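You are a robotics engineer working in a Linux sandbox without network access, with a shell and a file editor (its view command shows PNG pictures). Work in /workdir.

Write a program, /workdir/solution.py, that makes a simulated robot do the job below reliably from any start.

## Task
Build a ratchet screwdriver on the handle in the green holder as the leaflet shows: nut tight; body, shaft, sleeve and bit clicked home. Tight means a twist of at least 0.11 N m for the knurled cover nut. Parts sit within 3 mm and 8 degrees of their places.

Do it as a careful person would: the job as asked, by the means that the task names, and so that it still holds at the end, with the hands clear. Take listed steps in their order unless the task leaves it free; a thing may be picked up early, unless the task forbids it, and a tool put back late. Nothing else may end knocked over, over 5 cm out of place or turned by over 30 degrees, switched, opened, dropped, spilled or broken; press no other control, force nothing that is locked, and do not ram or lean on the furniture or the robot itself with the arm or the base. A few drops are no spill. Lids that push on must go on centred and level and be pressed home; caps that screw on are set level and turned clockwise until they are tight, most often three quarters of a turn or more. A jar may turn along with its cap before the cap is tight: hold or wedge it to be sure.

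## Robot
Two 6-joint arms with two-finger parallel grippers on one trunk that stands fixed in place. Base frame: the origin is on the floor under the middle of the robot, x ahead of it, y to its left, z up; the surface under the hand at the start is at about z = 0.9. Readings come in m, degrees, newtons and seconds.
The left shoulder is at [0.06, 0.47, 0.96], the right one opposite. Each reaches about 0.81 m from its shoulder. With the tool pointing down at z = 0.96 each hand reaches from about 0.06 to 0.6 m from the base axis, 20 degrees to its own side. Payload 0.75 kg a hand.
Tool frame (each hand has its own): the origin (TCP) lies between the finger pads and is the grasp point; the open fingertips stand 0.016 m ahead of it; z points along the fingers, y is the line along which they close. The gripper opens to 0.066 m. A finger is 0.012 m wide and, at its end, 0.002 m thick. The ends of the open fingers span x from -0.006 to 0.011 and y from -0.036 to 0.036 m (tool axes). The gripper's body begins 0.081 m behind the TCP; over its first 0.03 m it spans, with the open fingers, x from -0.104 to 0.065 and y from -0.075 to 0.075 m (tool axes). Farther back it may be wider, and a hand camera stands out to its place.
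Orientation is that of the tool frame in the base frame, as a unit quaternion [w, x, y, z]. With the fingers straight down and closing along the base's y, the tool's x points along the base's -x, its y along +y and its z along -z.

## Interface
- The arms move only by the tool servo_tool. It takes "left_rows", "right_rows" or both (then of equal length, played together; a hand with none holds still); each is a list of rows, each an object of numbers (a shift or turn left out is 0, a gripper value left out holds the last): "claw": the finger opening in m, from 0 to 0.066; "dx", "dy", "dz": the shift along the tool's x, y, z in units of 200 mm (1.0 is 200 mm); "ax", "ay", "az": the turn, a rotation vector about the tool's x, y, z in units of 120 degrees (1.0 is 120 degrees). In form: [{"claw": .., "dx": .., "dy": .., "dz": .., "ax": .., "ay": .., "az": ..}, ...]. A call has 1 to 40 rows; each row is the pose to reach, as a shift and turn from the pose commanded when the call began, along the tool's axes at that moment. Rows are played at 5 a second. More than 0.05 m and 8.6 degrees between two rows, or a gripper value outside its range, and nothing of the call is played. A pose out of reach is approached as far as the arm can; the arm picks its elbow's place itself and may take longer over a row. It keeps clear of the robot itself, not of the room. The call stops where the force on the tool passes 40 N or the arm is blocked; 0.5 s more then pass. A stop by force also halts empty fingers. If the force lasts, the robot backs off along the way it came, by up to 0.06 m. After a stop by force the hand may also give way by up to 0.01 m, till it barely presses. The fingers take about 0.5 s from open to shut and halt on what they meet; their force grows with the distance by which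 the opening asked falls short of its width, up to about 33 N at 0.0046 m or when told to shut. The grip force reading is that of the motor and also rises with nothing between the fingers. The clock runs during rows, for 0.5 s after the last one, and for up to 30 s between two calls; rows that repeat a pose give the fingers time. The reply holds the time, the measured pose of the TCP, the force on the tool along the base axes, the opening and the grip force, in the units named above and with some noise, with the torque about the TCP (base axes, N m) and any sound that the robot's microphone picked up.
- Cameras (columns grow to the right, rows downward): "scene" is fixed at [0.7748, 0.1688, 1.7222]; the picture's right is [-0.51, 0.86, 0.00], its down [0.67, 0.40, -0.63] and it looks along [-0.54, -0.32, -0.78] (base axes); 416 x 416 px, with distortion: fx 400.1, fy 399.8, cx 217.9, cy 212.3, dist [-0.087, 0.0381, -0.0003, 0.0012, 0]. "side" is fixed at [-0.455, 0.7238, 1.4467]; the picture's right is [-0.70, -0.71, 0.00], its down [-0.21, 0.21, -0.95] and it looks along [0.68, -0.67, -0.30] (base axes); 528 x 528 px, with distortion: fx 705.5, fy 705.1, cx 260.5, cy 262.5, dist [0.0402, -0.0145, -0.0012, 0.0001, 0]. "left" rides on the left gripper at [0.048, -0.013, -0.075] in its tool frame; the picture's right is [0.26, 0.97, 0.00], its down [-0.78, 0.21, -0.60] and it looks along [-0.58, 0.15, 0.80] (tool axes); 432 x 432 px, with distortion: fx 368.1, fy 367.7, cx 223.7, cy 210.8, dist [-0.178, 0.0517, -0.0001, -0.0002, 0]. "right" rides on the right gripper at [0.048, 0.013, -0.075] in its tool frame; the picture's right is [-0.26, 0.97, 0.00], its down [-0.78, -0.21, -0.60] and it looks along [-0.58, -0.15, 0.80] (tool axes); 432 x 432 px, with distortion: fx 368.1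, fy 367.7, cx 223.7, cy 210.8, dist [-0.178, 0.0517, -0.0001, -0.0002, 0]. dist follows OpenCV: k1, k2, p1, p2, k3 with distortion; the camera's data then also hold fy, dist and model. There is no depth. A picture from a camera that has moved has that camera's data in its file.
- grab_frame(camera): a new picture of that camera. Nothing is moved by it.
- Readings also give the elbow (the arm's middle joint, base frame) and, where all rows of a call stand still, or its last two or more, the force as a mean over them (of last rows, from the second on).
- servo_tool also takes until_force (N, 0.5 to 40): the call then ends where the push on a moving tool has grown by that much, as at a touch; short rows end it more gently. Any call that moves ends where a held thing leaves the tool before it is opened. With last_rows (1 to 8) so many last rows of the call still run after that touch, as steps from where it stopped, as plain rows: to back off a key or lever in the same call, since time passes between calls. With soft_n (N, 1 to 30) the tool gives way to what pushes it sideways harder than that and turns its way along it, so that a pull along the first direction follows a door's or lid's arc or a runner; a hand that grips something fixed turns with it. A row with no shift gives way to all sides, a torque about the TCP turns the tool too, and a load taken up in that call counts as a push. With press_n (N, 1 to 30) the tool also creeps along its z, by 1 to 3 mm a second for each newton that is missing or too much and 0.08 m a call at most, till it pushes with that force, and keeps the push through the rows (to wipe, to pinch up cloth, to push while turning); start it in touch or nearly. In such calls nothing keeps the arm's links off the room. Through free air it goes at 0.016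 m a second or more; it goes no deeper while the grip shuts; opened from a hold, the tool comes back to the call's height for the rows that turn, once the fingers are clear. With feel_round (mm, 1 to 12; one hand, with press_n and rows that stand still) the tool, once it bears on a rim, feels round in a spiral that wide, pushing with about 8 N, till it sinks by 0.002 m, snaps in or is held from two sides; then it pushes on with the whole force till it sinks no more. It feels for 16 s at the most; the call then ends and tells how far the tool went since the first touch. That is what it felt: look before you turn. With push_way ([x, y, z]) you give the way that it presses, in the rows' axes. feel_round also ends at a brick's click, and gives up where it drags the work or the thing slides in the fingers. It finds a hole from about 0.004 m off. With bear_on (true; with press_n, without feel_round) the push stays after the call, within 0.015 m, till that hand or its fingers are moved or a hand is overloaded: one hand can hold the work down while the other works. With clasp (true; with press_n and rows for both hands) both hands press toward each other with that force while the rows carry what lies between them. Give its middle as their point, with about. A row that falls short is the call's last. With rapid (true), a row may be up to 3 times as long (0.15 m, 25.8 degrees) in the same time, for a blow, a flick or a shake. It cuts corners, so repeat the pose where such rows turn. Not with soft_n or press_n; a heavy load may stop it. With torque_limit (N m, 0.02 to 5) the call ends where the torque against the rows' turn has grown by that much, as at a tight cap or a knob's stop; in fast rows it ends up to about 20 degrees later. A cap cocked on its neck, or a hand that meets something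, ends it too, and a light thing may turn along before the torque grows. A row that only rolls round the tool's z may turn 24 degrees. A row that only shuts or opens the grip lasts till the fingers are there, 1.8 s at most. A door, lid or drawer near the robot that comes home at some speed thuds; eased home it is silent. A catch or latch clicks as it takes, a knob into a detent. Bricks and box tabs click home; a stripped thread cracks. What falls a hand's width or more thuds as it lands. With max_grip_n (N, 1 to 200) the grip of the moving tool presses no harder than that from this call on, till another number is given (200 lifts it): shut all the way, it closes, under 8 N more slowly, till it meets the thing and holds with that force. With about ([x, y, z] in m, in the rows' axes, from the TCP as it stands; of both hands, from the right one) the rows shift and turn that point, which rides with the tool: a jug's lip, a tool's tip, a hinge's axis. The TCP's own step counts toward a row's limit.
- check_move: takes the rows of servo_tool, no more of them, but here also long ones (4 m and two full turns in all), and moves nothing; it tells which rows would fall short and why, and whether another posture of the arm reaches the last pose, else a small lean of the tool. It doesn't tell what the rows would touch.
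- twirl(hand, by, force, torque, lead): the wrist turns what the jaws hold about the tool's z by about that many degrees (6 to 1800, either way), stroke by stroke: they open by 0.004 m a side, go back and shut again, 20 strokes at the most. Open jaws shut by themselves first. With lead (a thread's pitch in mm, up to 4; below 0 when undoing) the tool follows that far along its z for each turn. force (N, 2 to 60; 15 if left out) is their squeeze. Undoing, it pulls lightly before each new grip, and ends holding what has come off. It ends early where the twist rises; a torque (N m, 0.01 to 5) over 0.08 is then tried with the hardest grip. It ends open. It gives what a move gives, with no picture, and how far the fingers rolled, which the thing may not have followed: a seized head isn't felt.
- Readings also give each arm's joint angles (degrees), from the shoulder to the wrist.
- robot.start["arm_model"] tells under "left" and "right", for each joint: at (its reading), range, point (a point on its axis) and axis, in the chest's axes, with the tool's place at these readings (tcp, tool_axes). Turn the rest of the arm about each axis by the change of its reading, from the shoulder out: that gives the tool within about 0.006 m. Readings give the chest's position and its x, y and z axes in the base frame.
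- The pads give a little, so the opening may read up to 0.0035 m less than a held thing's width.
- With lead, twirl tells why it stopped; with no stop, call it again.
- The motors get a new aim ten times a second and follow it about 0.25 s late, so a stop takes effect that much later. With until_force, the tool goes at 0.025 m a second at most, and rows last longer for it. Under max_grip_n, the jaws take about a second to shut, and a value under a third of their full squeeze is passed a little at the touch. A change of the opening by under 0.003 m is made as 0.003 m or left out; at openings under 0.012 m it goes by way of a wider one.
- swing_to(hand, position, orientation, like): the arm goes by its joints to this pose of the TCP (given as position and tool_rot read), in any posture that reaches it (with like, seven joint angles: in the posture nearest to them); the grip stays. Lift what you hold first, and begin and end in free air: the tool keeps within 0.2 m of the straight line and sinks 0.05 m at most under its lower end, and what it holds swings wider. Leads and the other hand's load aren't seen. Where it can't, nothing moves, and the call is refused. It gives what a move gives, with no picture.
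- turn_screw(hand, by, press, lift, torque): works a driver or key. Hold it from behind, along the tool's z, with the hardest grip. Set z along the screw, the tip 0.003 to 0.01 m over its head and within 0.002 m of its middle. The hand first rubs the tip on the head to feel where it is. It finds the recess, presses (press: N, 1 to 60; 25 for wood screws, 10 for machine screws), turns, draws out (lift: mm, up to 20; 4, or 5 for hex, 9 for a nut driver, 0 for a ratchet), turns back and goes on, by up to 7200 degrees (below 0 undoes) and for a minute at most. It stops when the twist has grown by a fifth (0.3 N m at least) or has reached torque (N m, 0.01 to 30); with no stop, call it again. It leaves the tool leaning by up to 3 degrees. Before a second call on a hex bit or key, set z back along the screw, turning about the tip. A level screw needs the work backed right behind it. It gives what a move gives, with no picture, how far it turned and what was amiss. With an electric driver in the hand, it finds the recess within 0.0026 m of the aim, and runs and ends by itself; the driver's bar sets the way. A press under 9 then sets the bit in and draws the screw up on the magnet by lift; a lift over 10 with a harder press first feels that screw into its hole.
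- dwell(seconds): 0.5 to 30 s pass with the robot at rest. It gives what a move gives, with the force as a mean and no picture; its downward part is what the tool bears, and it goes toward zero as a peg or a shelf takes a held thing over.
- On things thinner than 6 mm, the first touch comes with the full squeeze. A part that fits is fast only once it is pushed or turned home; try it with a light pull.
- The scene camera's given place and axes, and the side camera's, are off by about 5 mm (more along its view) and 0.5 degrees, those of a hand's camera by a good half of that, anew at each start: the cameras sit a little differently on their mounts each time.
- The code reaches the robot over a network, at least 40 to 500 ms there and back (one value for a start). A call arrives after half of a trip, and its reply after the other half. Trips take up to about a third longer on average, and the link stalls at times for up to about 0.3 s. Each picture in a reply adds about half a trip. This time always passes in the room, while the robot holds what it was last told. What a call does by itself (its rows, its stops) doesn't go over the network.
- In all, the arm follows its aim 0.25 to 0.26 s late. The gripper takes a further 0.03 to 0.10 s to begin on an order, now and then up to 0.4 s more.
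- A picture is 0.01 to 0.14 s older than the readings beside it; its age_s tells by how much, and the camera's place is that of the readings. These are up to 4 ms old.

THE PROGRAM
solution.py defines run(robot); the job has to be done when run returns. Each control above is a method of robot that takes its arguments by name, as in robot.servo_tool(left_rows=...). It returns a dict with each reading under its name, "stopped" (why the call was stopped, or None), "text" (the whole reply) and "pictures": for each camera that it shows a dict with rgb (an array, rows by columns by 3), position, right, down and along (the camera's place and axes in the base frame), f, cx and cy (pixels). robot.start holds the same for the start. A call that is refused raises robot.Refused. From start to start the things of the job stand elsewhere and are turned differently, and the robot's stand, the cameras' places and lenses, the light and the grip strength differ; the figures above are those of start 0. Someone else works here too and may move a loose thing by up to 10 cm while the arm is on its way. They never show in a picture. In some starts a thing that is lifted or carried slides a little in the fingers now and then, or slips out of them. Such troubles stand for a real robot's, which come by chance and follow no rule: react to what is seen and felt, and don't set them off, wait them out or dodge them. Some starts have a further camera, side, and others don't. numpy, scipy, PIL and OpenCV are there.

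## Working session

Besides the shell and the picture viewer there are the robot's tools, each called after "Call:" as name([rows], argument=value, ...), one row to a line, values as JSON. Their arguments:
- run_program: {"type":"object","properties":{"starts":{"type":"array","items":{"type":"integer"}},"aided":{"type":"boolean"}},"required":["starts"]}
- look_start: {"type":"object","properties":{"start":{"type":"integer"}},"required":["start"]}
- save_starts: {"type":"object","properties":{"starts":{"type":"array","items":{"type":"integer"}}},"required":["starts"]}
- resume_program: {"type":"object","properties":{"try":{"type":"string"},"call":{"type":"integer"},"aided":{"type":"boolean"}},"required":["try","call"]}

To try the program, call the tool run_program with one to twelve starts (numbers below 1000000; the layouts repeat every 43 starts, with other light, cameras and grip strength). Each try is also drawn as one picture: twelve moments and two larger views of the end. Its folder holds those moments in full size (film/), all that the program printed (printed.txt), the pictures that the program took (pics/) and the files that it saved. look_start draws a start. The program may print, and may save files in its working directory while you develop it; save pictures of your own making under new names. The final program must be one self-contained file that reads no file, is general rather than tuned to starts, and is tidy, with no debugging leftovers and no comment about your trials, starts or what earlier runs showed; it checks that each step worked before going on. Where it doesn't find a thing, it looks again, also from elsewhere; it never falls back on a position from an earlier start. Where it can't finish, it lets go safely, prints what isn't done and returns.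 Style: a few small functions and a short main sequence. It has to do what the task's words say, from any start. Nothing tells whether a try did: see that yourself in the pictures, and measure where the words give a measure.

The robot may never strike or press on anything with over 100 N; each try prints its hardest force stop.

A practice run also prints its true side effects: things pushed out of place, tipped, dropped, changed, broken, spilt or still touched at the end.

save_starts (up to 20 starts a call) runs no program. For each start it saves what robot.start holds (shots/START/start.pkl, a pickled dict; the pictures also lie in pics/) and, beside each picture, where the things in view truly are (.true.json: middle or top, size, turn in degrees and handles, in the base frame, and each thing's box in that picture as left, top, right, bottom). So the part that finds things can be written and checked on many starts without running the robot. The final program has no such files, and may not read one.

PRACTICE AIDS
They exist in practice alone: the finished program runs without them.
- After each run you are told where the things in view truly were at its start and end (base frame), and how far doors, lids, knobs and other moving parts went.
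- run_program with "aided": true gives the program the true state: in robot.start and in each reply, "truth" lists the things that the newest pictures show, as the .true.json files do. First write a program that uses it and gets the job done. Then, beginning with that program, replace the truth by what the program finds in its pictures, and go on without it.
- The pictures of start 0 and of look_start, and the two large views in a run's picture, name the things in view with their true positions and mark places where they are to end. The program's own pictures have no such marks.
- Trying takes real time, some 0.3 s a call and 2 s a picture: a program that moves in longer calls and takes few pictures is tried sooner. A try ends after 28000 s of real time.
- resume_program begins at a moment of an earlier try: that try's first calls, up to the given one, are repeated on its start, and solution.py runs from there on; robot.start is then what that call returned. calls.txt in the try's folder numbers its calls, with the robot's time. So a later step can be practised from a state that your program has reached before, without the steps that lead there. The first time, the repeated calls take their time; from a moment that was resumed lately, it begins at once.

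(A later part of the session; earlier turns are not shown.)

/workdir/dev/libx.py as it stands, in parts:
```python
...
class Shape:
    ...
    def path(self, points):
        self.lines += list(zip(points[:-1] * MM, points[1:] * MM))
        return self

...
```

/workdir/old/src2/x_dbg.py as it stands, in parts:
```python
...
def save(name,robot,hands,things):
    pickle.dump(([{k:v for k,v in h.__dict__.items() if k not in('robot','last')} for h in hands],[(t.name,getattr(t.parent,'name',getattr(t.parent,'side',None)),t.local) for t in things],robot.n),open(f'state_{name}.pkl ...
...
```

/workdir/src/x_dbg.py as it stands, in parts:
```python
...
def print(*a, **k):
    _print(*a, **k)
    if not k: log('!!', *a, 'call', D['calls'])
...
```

View /workdir/runs/061_start147/film.png

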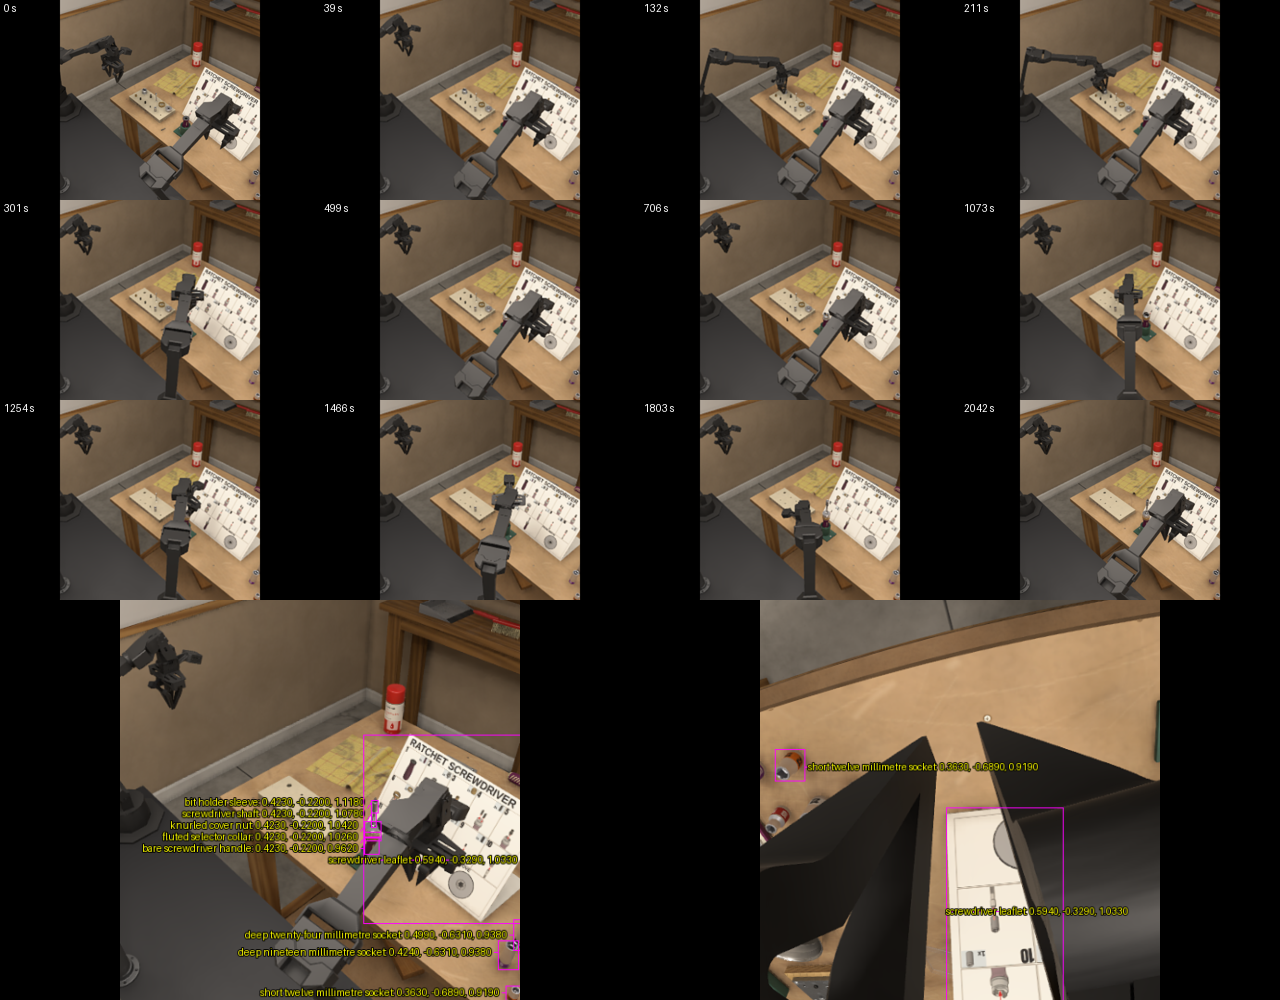

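View /workdir/runs/061_start145/film.png

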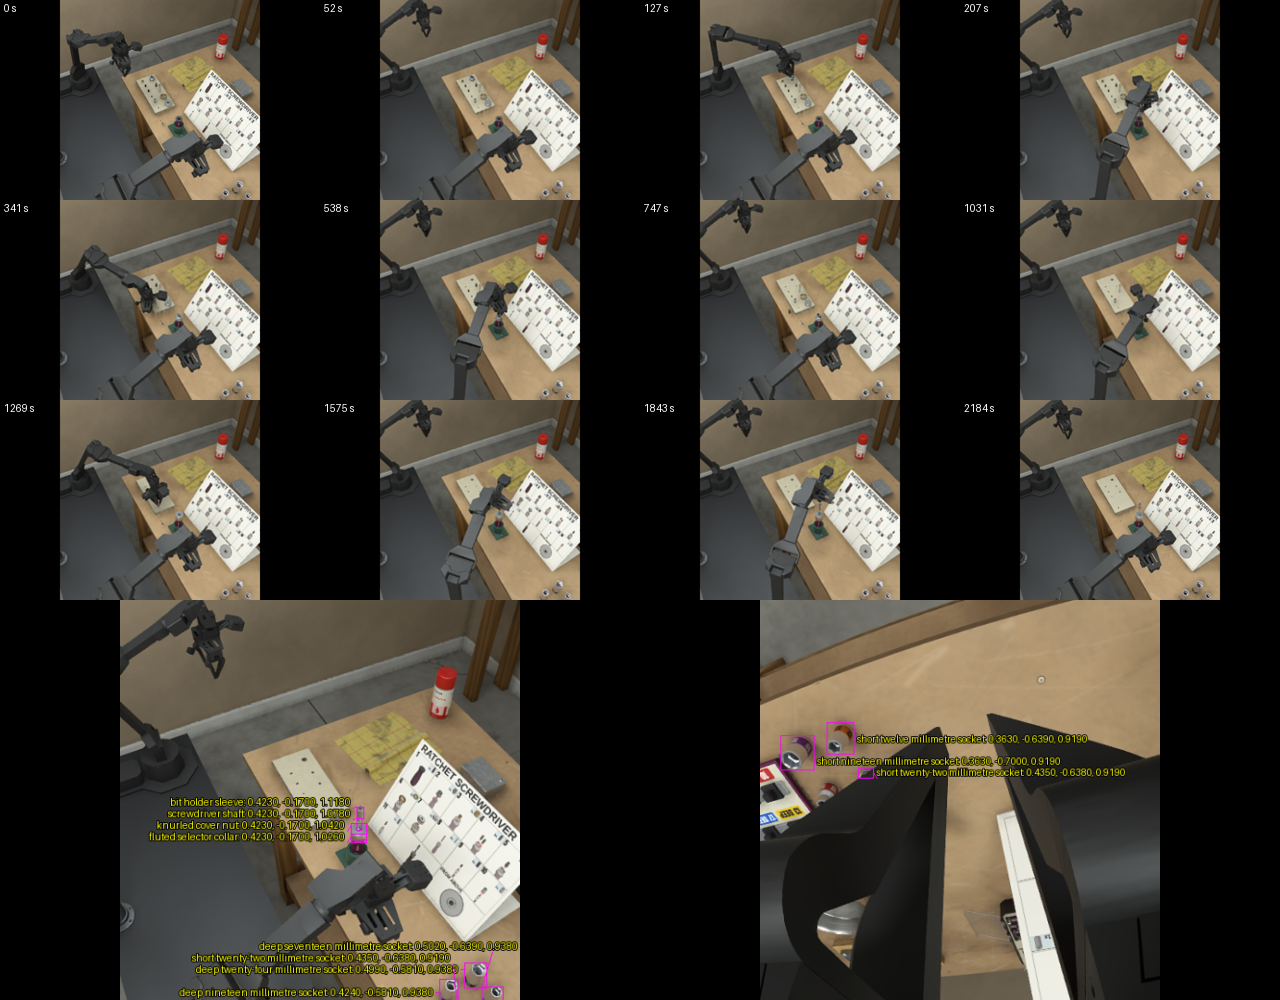

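View /workdir/runs/061_start146/film.png

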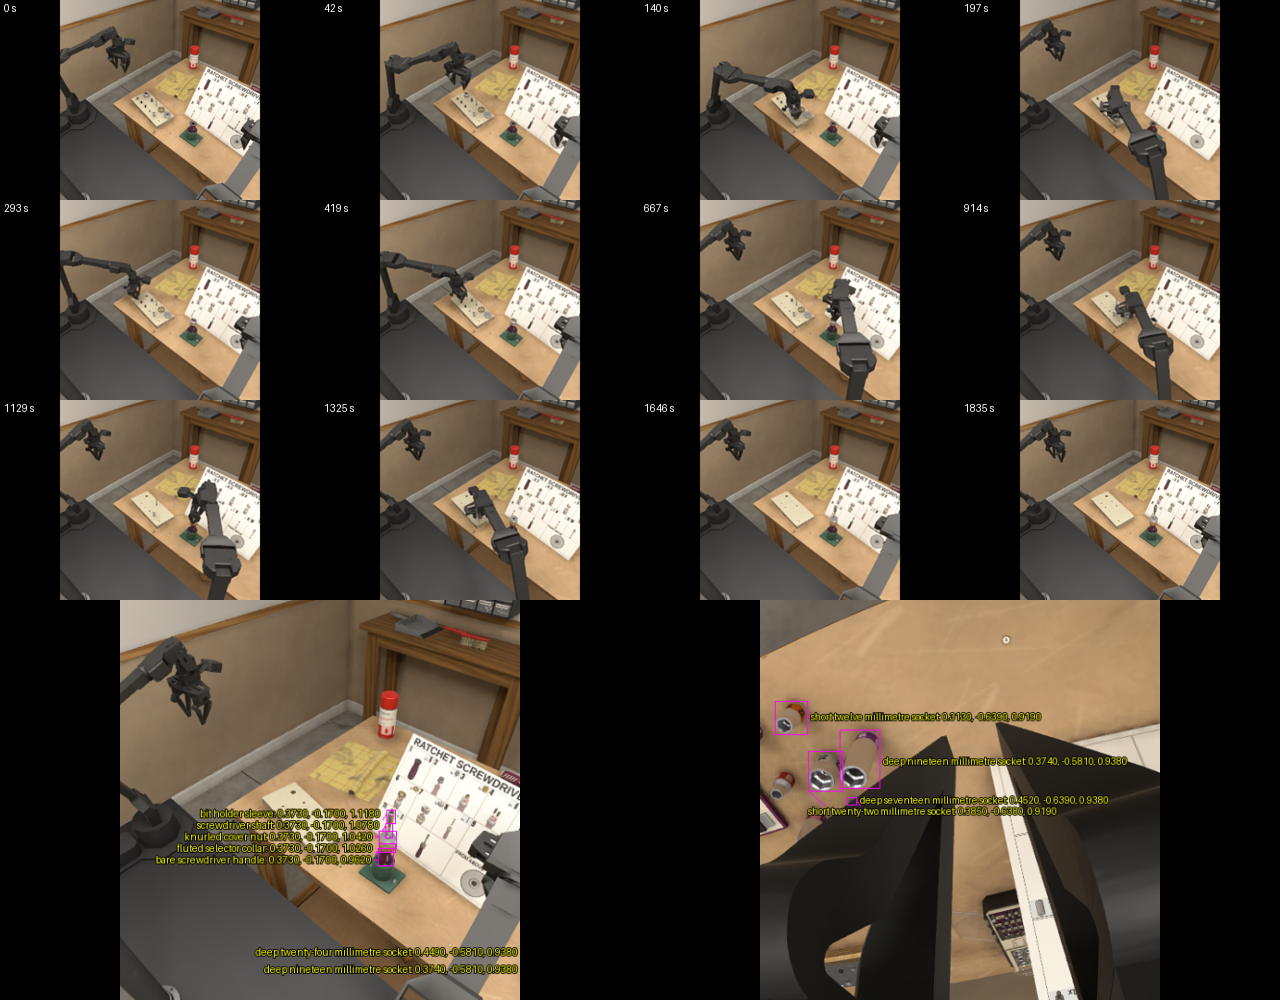

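```bash
cd /workdir; grep -n "def run" -A45 solution.py; grep -n -i "magnet" solution.py | head -30; for s in 145 146 147; do ls runs/061_start$s/pics | grep png | wc -l; tail -1 runs/061_start$s/calls.txt; done; grep -n -i "left the\|stopped" runs/061_start147/calls.txt | head
```

```text
1703:def run(robot):
1704-    bench = Bench(robot)
1705-    left = list(bench.parts)
1706-    try:
1707-        persist(bench, survey)
1708-        with suppress(Mishap):
1709-            persist(bench, fetch_early, left[-1])
1710-        while left:
1711-            bench.right.clicked = False
1712-            persist(bench, mount, left[0])
1713-            left.pop(0)
1714-    except Mishap:
1715-        print('Not done:', ', '.join(part.name for part in left))
1716-        with suppress(Mishap):
1717-            persist(bench, recover)
1718-    with suppress(Mishap):
1719-        persist(bench, withdraw)
484:    'magnet': Shape().cylinder(2.95, 0.6, 13.4).ring(2.95, 0.6).ring(2.95, 13.3),
504:    Kind('magnet', (-30, -25, -4), 'shaft', (0, 0, 65), 30, 14, 8.5, 5.9, 15, 9, 3, None),
184
996 2183.8 s swing_to
151
742 1834.9 s swing_to
166
915 2041.8 s swing_to
```

```bash
cd /workdir; cat > /tmp/sheet.py <<'E'
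import sys,glob,os
from PIL import Image,ImageDraw
run,out=sys.argv[1:3]; a,b=int(sys.argv[3]),int(sys.argv[4])
fs=sorted(glob.glob(run+'/pics/*.png'),key=lambda f:int(os.path.basename(f).split('_')[0]))
fs=[f for f in fs if a<=int(os.path.basename(f).split('_')[0])<=b]
n=len(fs);W=6;S=260
im=Image.new('RGB',(W*S,((n+W-1)//W)*S))
for i,f in enumerate(fs):
    t=Image.open(f).convert('RGB').resize((S,S)); ImageDraw.Draw(t).text((2,2),os.path.basename(f),fill=(255,255,0))
    im.paste(t,((i%W)*S,(i//W)*S))
im.save(out);print(n)
E
for s in 145 146 147; do ls runs/061_start$s/pics | grep png | sed 's/.png//' | tr '\n' ' '; echo; echo; done
```

```text
000_left 000_right 000_scene 000_side 006_scene 009_right 011_right 012_right 016_right 022_left 028_right 031_right 032_right 038_left 040_left 045_left 052_left 054_left 078_right 081_right 083_right 094_right 096_right 1009_left 1013_right 1015_right 1017_right 1025_right 1027_right 1041_right 1045_right 1047_right 1049_right 1057_right 123_right 126_right 129_right 131_right 145_right 150_left 152_left 154_left 168_left 170_left 184_right 187_right 189_right 195_right 198_right 203_right 206_right 211_left 213_left 216_left 222_left 224_left 245_right 247_right 251_right 257_right 259_right 269_right 272_right 277_left 279_left 281_left 286_left 288_left 303_right 305_right 307_right 314_right 316_right 328_right 331_right 335_left 337_left 341_left 347_left 349_left 363_right 365_right 367_right 373_right 375_right 383_right 386_right 388_right 390_right 392_right 411_right 413_right 424_right 428_right 430_right 432_right 435_right 442_right 444_right 450_right 454_right 456_right 458_right 468_right 479_right 488_right 500_right 510_right 522_right 532_right 542_right 551_right 561_right 570_right 581_left 583_left 586_left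 600_left 602_left 613_left 619_right 621_right 628_right 639_right 642_right 649_right 653_right 655_right 660_right 663_right 665_right 667_right 679_right 681_right 683_right 685_right 697_right 699_right 708_right 713_right 715_right 727_right 731_right 733_right 759_right 763_right 765_right 777_right 781_right 783_right 795_right 799_right 801_right 825_right 829_right 831_right 840_right 844_right 846_right 858_right 860_right 867_right 870_right 872_right 874_right 878_right 886_right 888_right 898_right 901_right 904_right 906_right 925_right 927_right 929_right 931_right 950_right 952_right 963_right 969_left 971_left 974_left 992_left 994_left 

000_left 000_right 000_scene 000_side 006_scene 009_right 010_right 013_right 019_left 025_right 028_right 029_right 035_left 037_left 041_left 049_left 051_left 066_right 068_right 070_right 082_right 085_right 096_right 100_right 102_right 104_right 114_right 119_left 121_left 125_left 133_left 135_left 150_right 152_right 155_right 162_right 164_right 170_right 174_right 178_left 181_left 183_left 189_left 191_left 205_right 207_right 209_right 218_right 220_right 227_right 230_right 235_left 237_left 239_left 246_left 248_left 259_right 261_right 263_right 274_right 276_right 291_right 295_right 299_left 301_left 304_left 313_left 315_left 329_right 331_right 334_right 345_right 347_right 356_right 360_right 362_right 364_right 366_right 374_right 376_right 394_right 397_right 399_right 401_right 403_right 410_right 412_right 418_right 421_right 423_right 425_right 436_right 445_right 455_right 465_right 477_right 487_right 497_right 507_right 516_right 527_right 536_right 546_left 548_left 550_left 556_left 558_left 563_left 569_right 571_right 575_right 584_right 586_right 598_right 601_right 603_right 606_right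 615_right 617_right 619_right 622_right 631_right 633_right 650_right 653_right 655_right 657_right 659_right 670_right 673_right 691_right 694_right 696_right 698_right 713_right 718_left 720_left 727_left 743_left 745_left 757_left 761_right 763_right 765_right 771_right 773_right 782_right 785_right 787_right 789_right 797_right 

000_left 000_right 000_scene 000_side 006_scene 009_right 012_right 013_right 016_right 022_left 028_right 031_right 032_right 038_left 040_left 044_left 066_left 069_left 072_left 074_left 076_left 087_left 089_left 105_right 107_right 112_right 128_right 130_right 141_right 144_right 146_right 148_right 159_right 164_left 166_left 168_left 177_left 179_left 201_right 203_right 206_right 214_right 216_right 223_right 226_right 231_left 233_left 236_left 244_left 246_left 262_right 264_right 270_right 278_right 280_right 299_right 302_right 306_left 308_left 310_left 320_left 322_left 334_right 336_right 338_right 345_right 347_right 361_right 364_right 369_left 371_left 374_left 380_left 382_left 398_right 400_right 402_right 416_right 418_right 430_right 433_right 436_right 438_right 440_right 459_right 462_right 464_right 466_right 467_right 469_right 471_right 473_right 488_right 490_right 504_right 507_right 510_right 512_right 516_right 523_right 525_right 533_right 536_right 538_right 540_right 551_right 562_right 572_right 582_right 592_right 603_right 615_right 625_right 639_right 646_right 653_right 660_right 668_right 670_right 674_right 688_right 690_right 699_right 702_right 704_right 706_right 735_right 737_right 739_right 742_right 752_right 754_right 783_right 786_right 788_right 790_right 792_right 798_right 800_right 809_right 812_right 814_right 816_right 832_right 834_right 836_right 838_right 857_right 859_right 871_right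 876_left 878_left 888_left 907_left 909_left 923_right 925_right 927_right 933_right 942_right 944_right 957_right 960_right 962_right 964_right 972_right 
```

```bash
cd /workdir; python3 /tmp/sheet.py runs/061_start147 /tmp/a.png 306 440; python3 /tmp/sheet.py runs/061_start147 /tmp/b.png 668 875;  python3 /tmp/sheet.py runs/061_start145 /tmp/c.png 867 965; python3 /tmp/sheet.py runs/061_start146 /tmp/d.png 598 713; sed -n 490,510p solution.py
```

```text
27
33
18
22

# rack: its place on the board; seat: its place on the host; symmetry: degrees after which it fits again;
# grip, width, step: the height at which it is held, its width from there up, and the degrees between ways to hold it;
# mouth, depth: how far above the seat its foot meets the host, and where it is let go; push: the opening to click it with
Kind = namedtuple('Kind', 'name rack host seat symmetry height grip width step mouth depth push')
KINDS = [
    Kind('body', (30, 100, -20), 'handle', (0, 0, 87), 180, 44, 32, 30.6, 15, 20, 2, 21),
    Kind('bush', (-30, 110, 0), 'body', (0, 0, 24), 30, 12, 7.2, 14, 15, 20, 16, None),
    Kind('pawl 1', (-30, 65, -9), 'body', (0, 10, 24), 180, 27, 18, 5, 180, 20, 5, None),
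    Kind('pawl 2', (-30, 20, -9), 'body', (0, -10, 24), 180, 27, 18, 5, 180, 20, 5, None),
    Kind('gear', (30, 40, -9), 'body', (0, 0, 27), 60, 31, 22, 11.1, 15, 15, 4, None),
    Kind('collar', (30, -58, 0), 'body', (0, 0, 24), 360, 13, 3.5, 38, 15, 19.5, 0, None),
    Kind('nut', (30, -116, 0), 'body', (0, 0, 38), 30, 18, 5, 38.8, 15, 12, 4, None),
    Kind('shaft', (30, -10, -12), 'gear', (0, 0, 19), 60, 74, 28, 10.6, 15, 12, 3, 0),
    Kind('magnet', (-30, -25, -4), 'shaft', (0, 0, 65), 30, 14, 8.5, 5.9, 15, 9, 3, None),
    Kind('sleeve', (-30, -70, 0), 'shaft', (0, 0, 62), 60, 30, 18, 15, 15, 12, 2, 0),
    Kind('bit', None, 'sleeve', (0, 0, 17), 60, 25, 12, 6.35, 60, 13, 6, 14),
]
BOARD, SPARE_HOLE = np.array([62, 140]), (-30, -115)
HOLES = np.array([kind.rack[:2] for kind in KINDS if kind.rack and kind.rack[2]] + [SPARE_HOLE])
```

View /tmp/a.png

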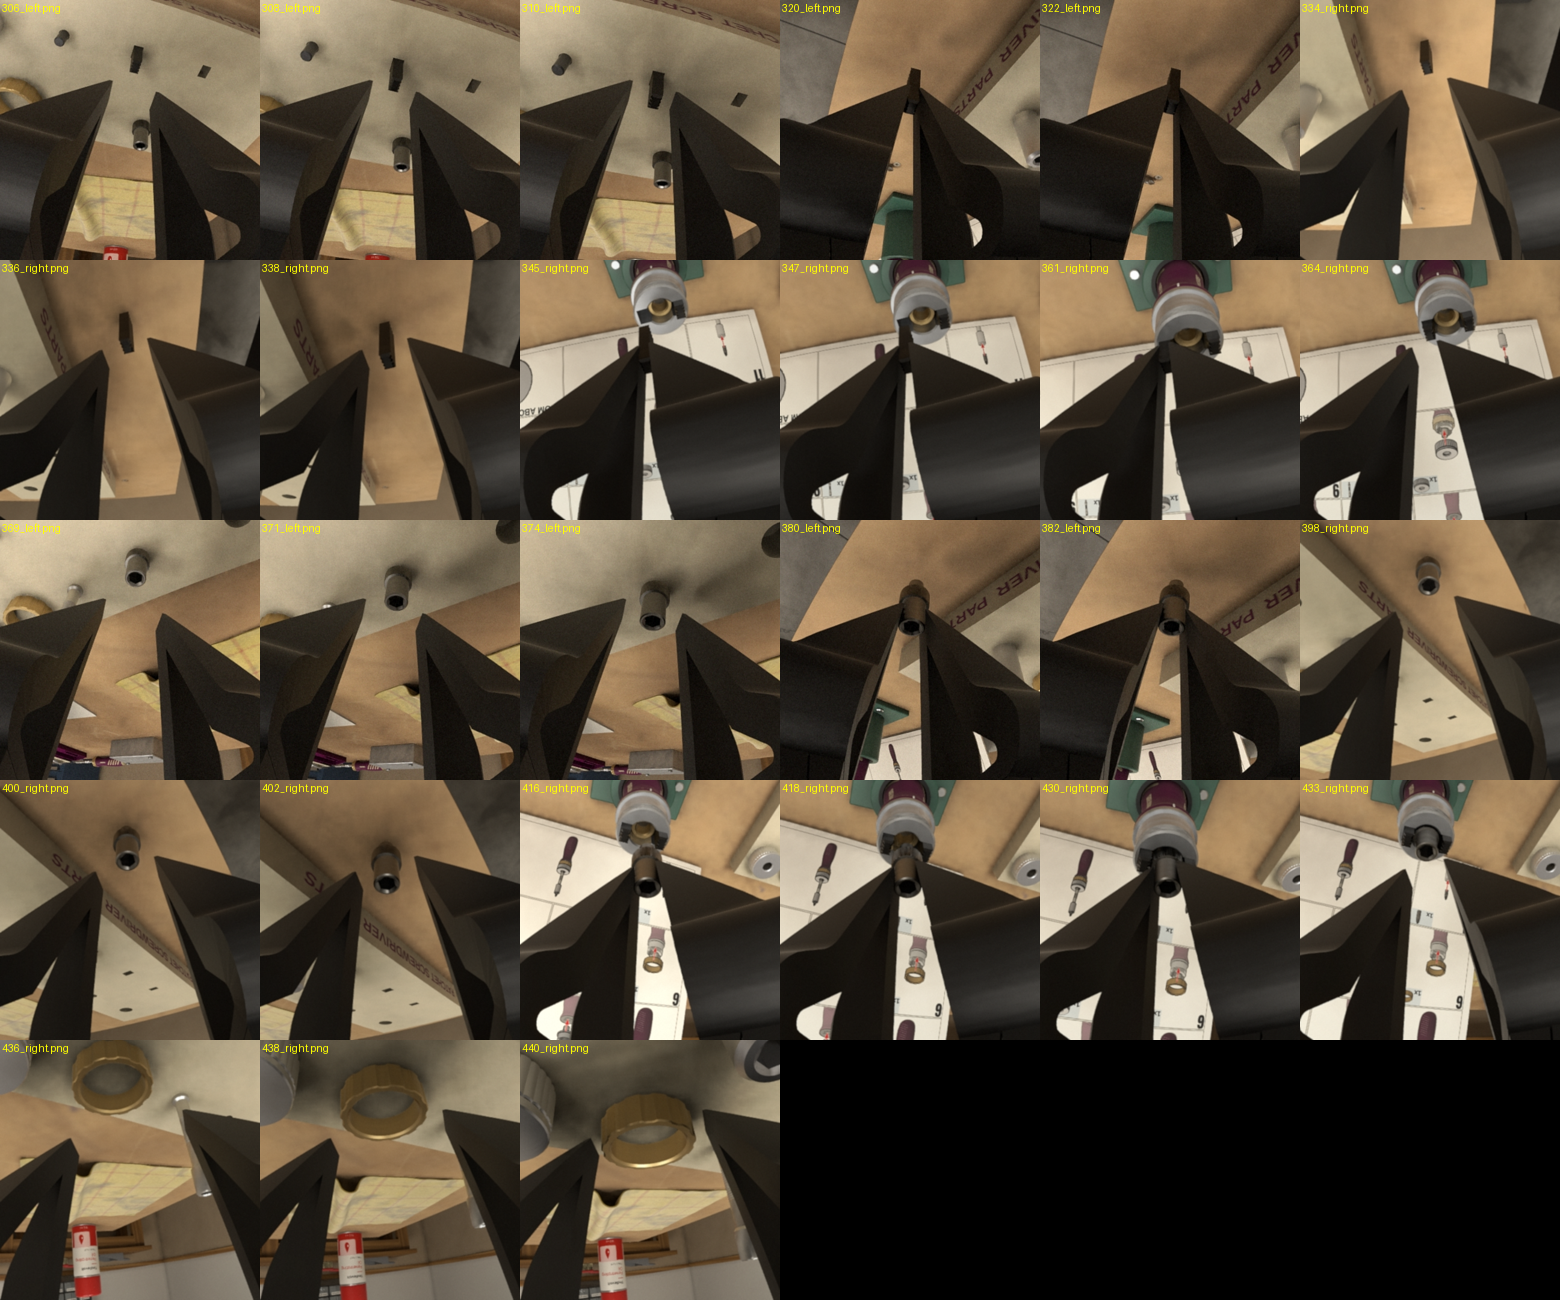

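View /tmp/b.png

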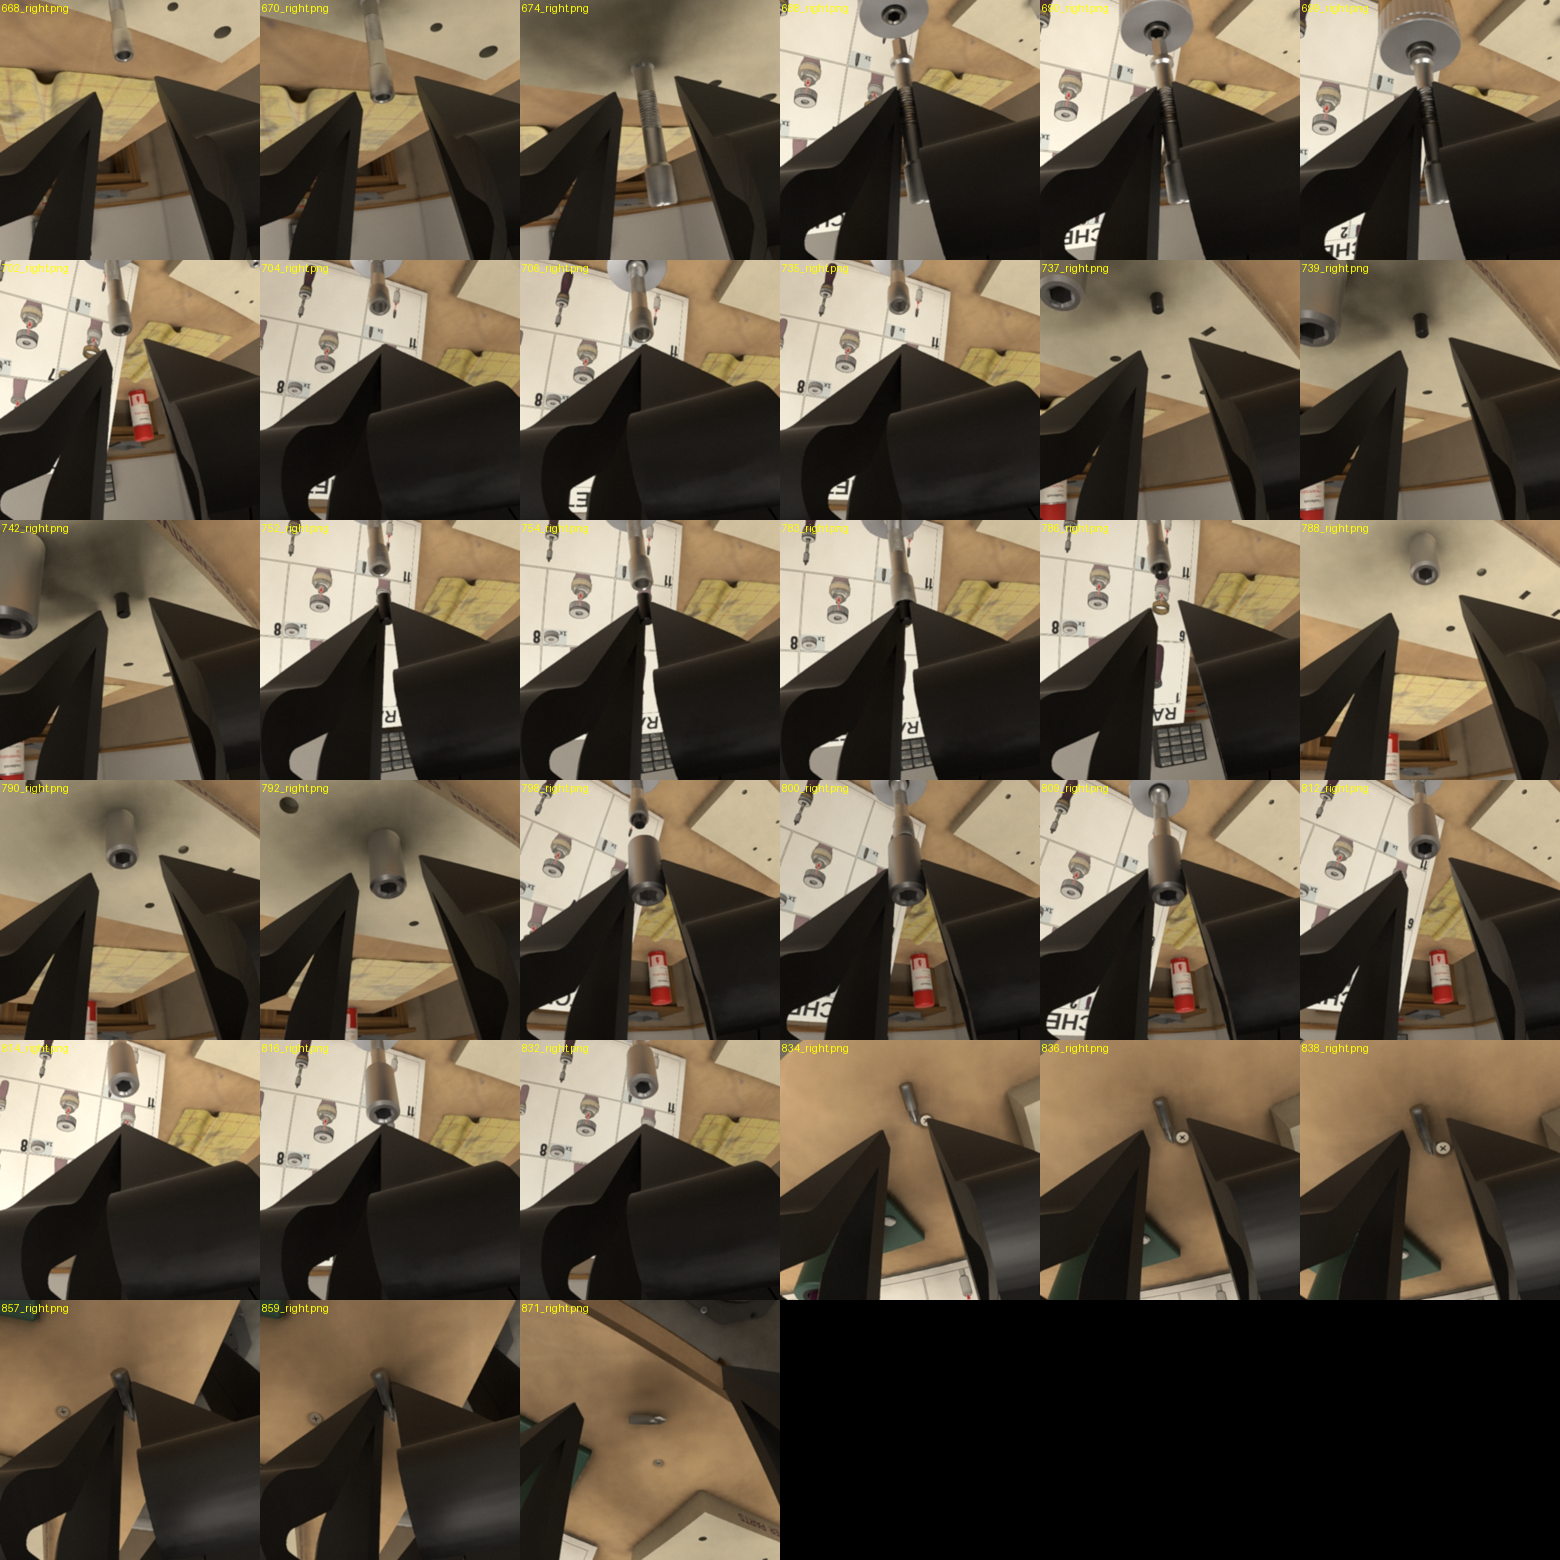

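View /tmp/c.png

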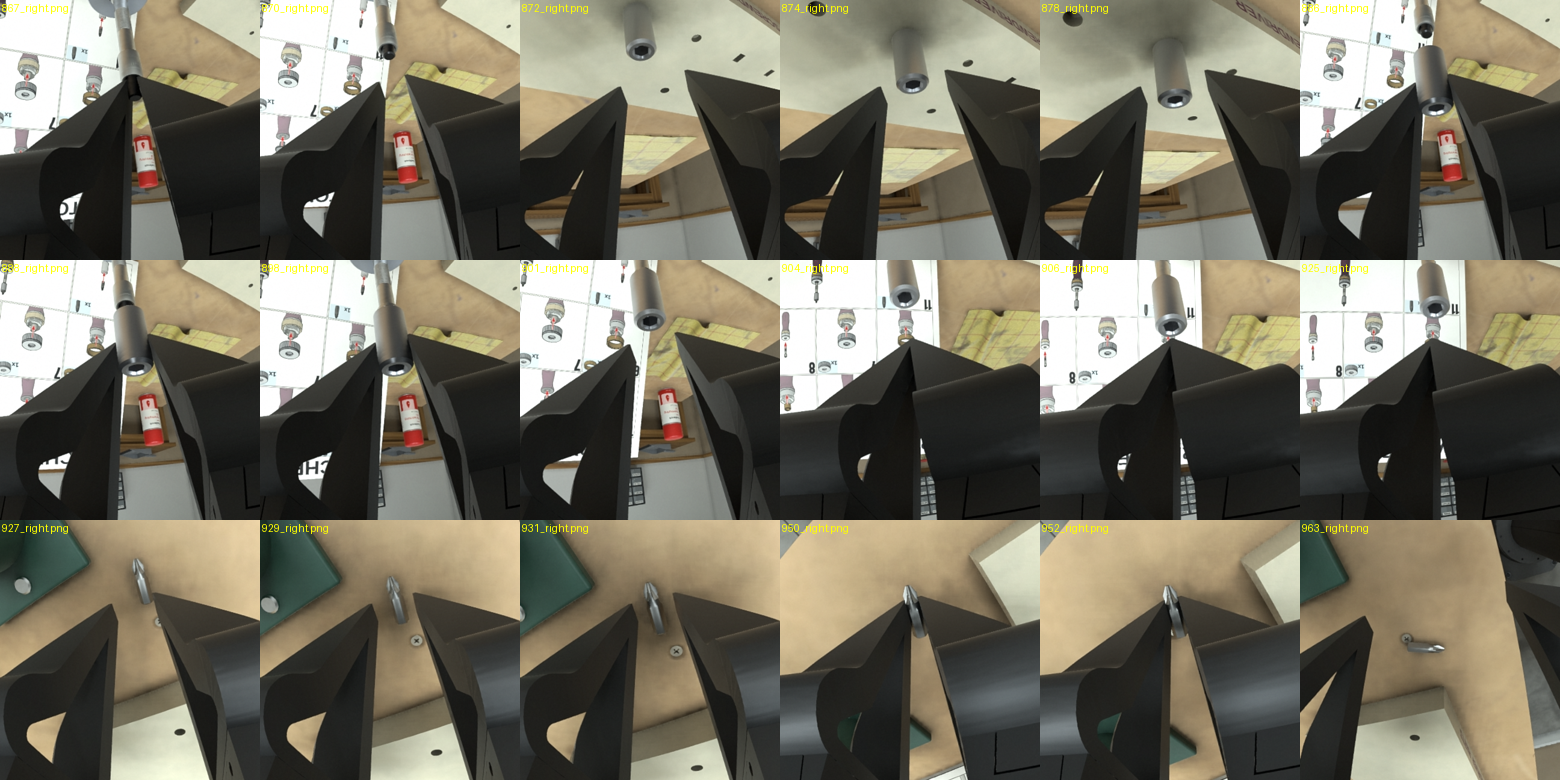

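View /tmp/d.png

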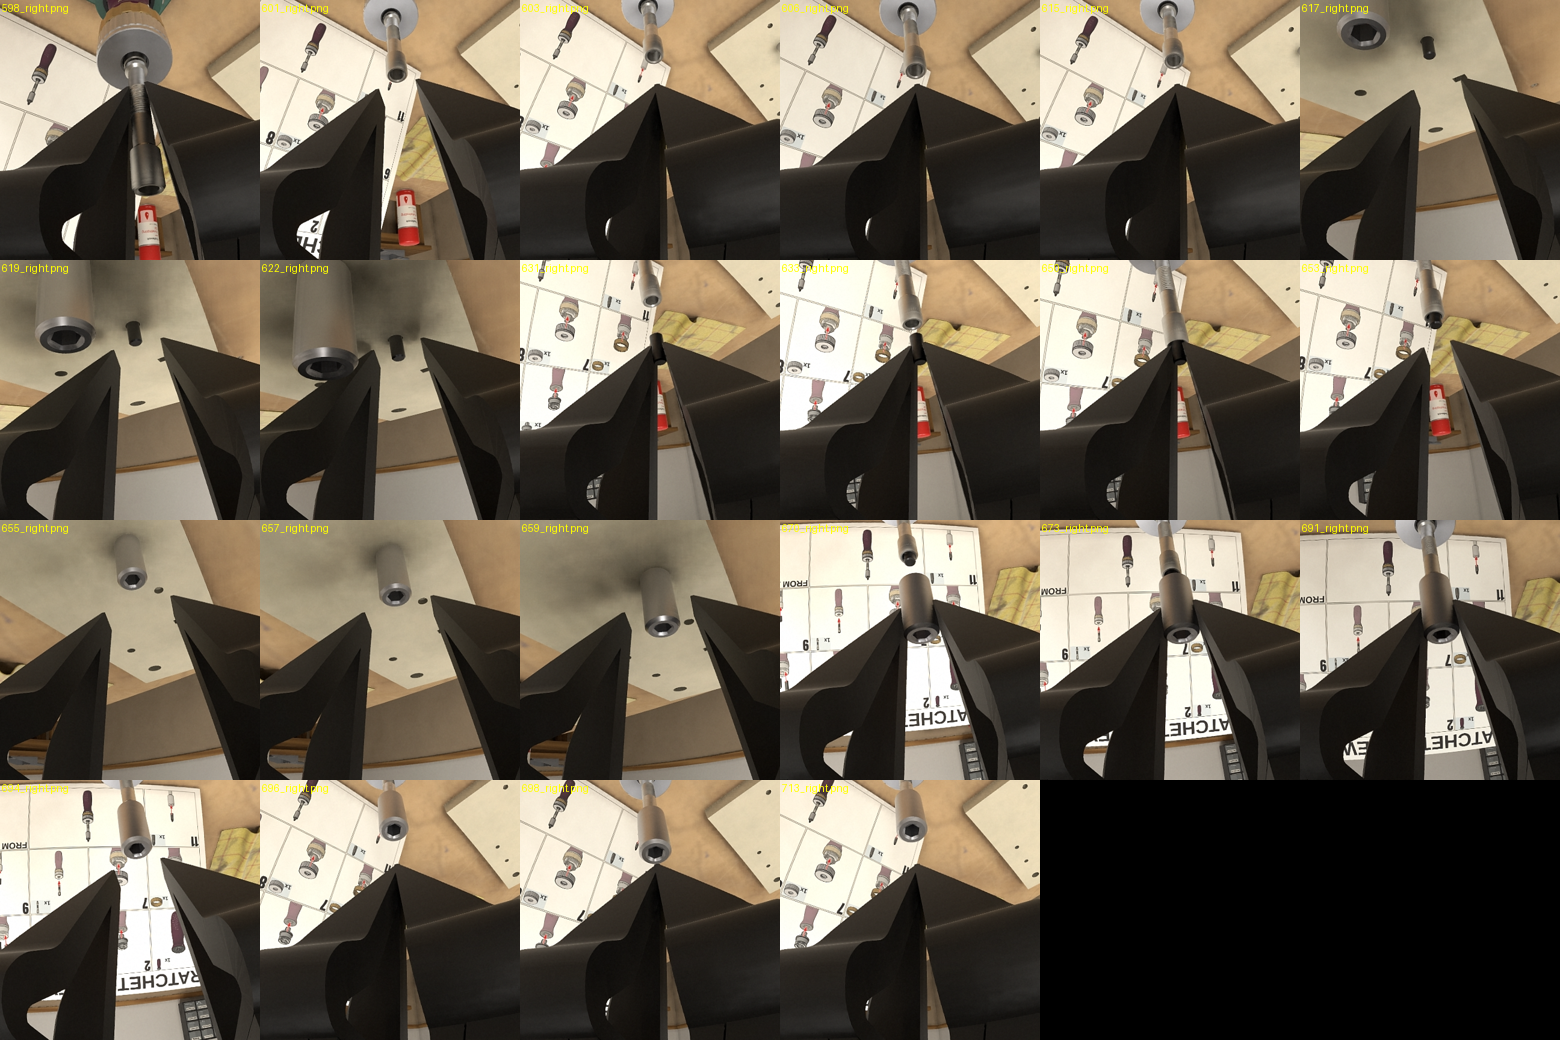

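```bash
cd /workdir; python3 /tmp/sheet.py runs/061_start147 /tmp/a.png 28 302; python3 /tmp/sheet.py runs/061_start147 /tmp/b.png 459 660;  python3 /tmp/sheet.py runs/061_start147 /tmp/c.png 876 999
```

```text
47
33
16
```

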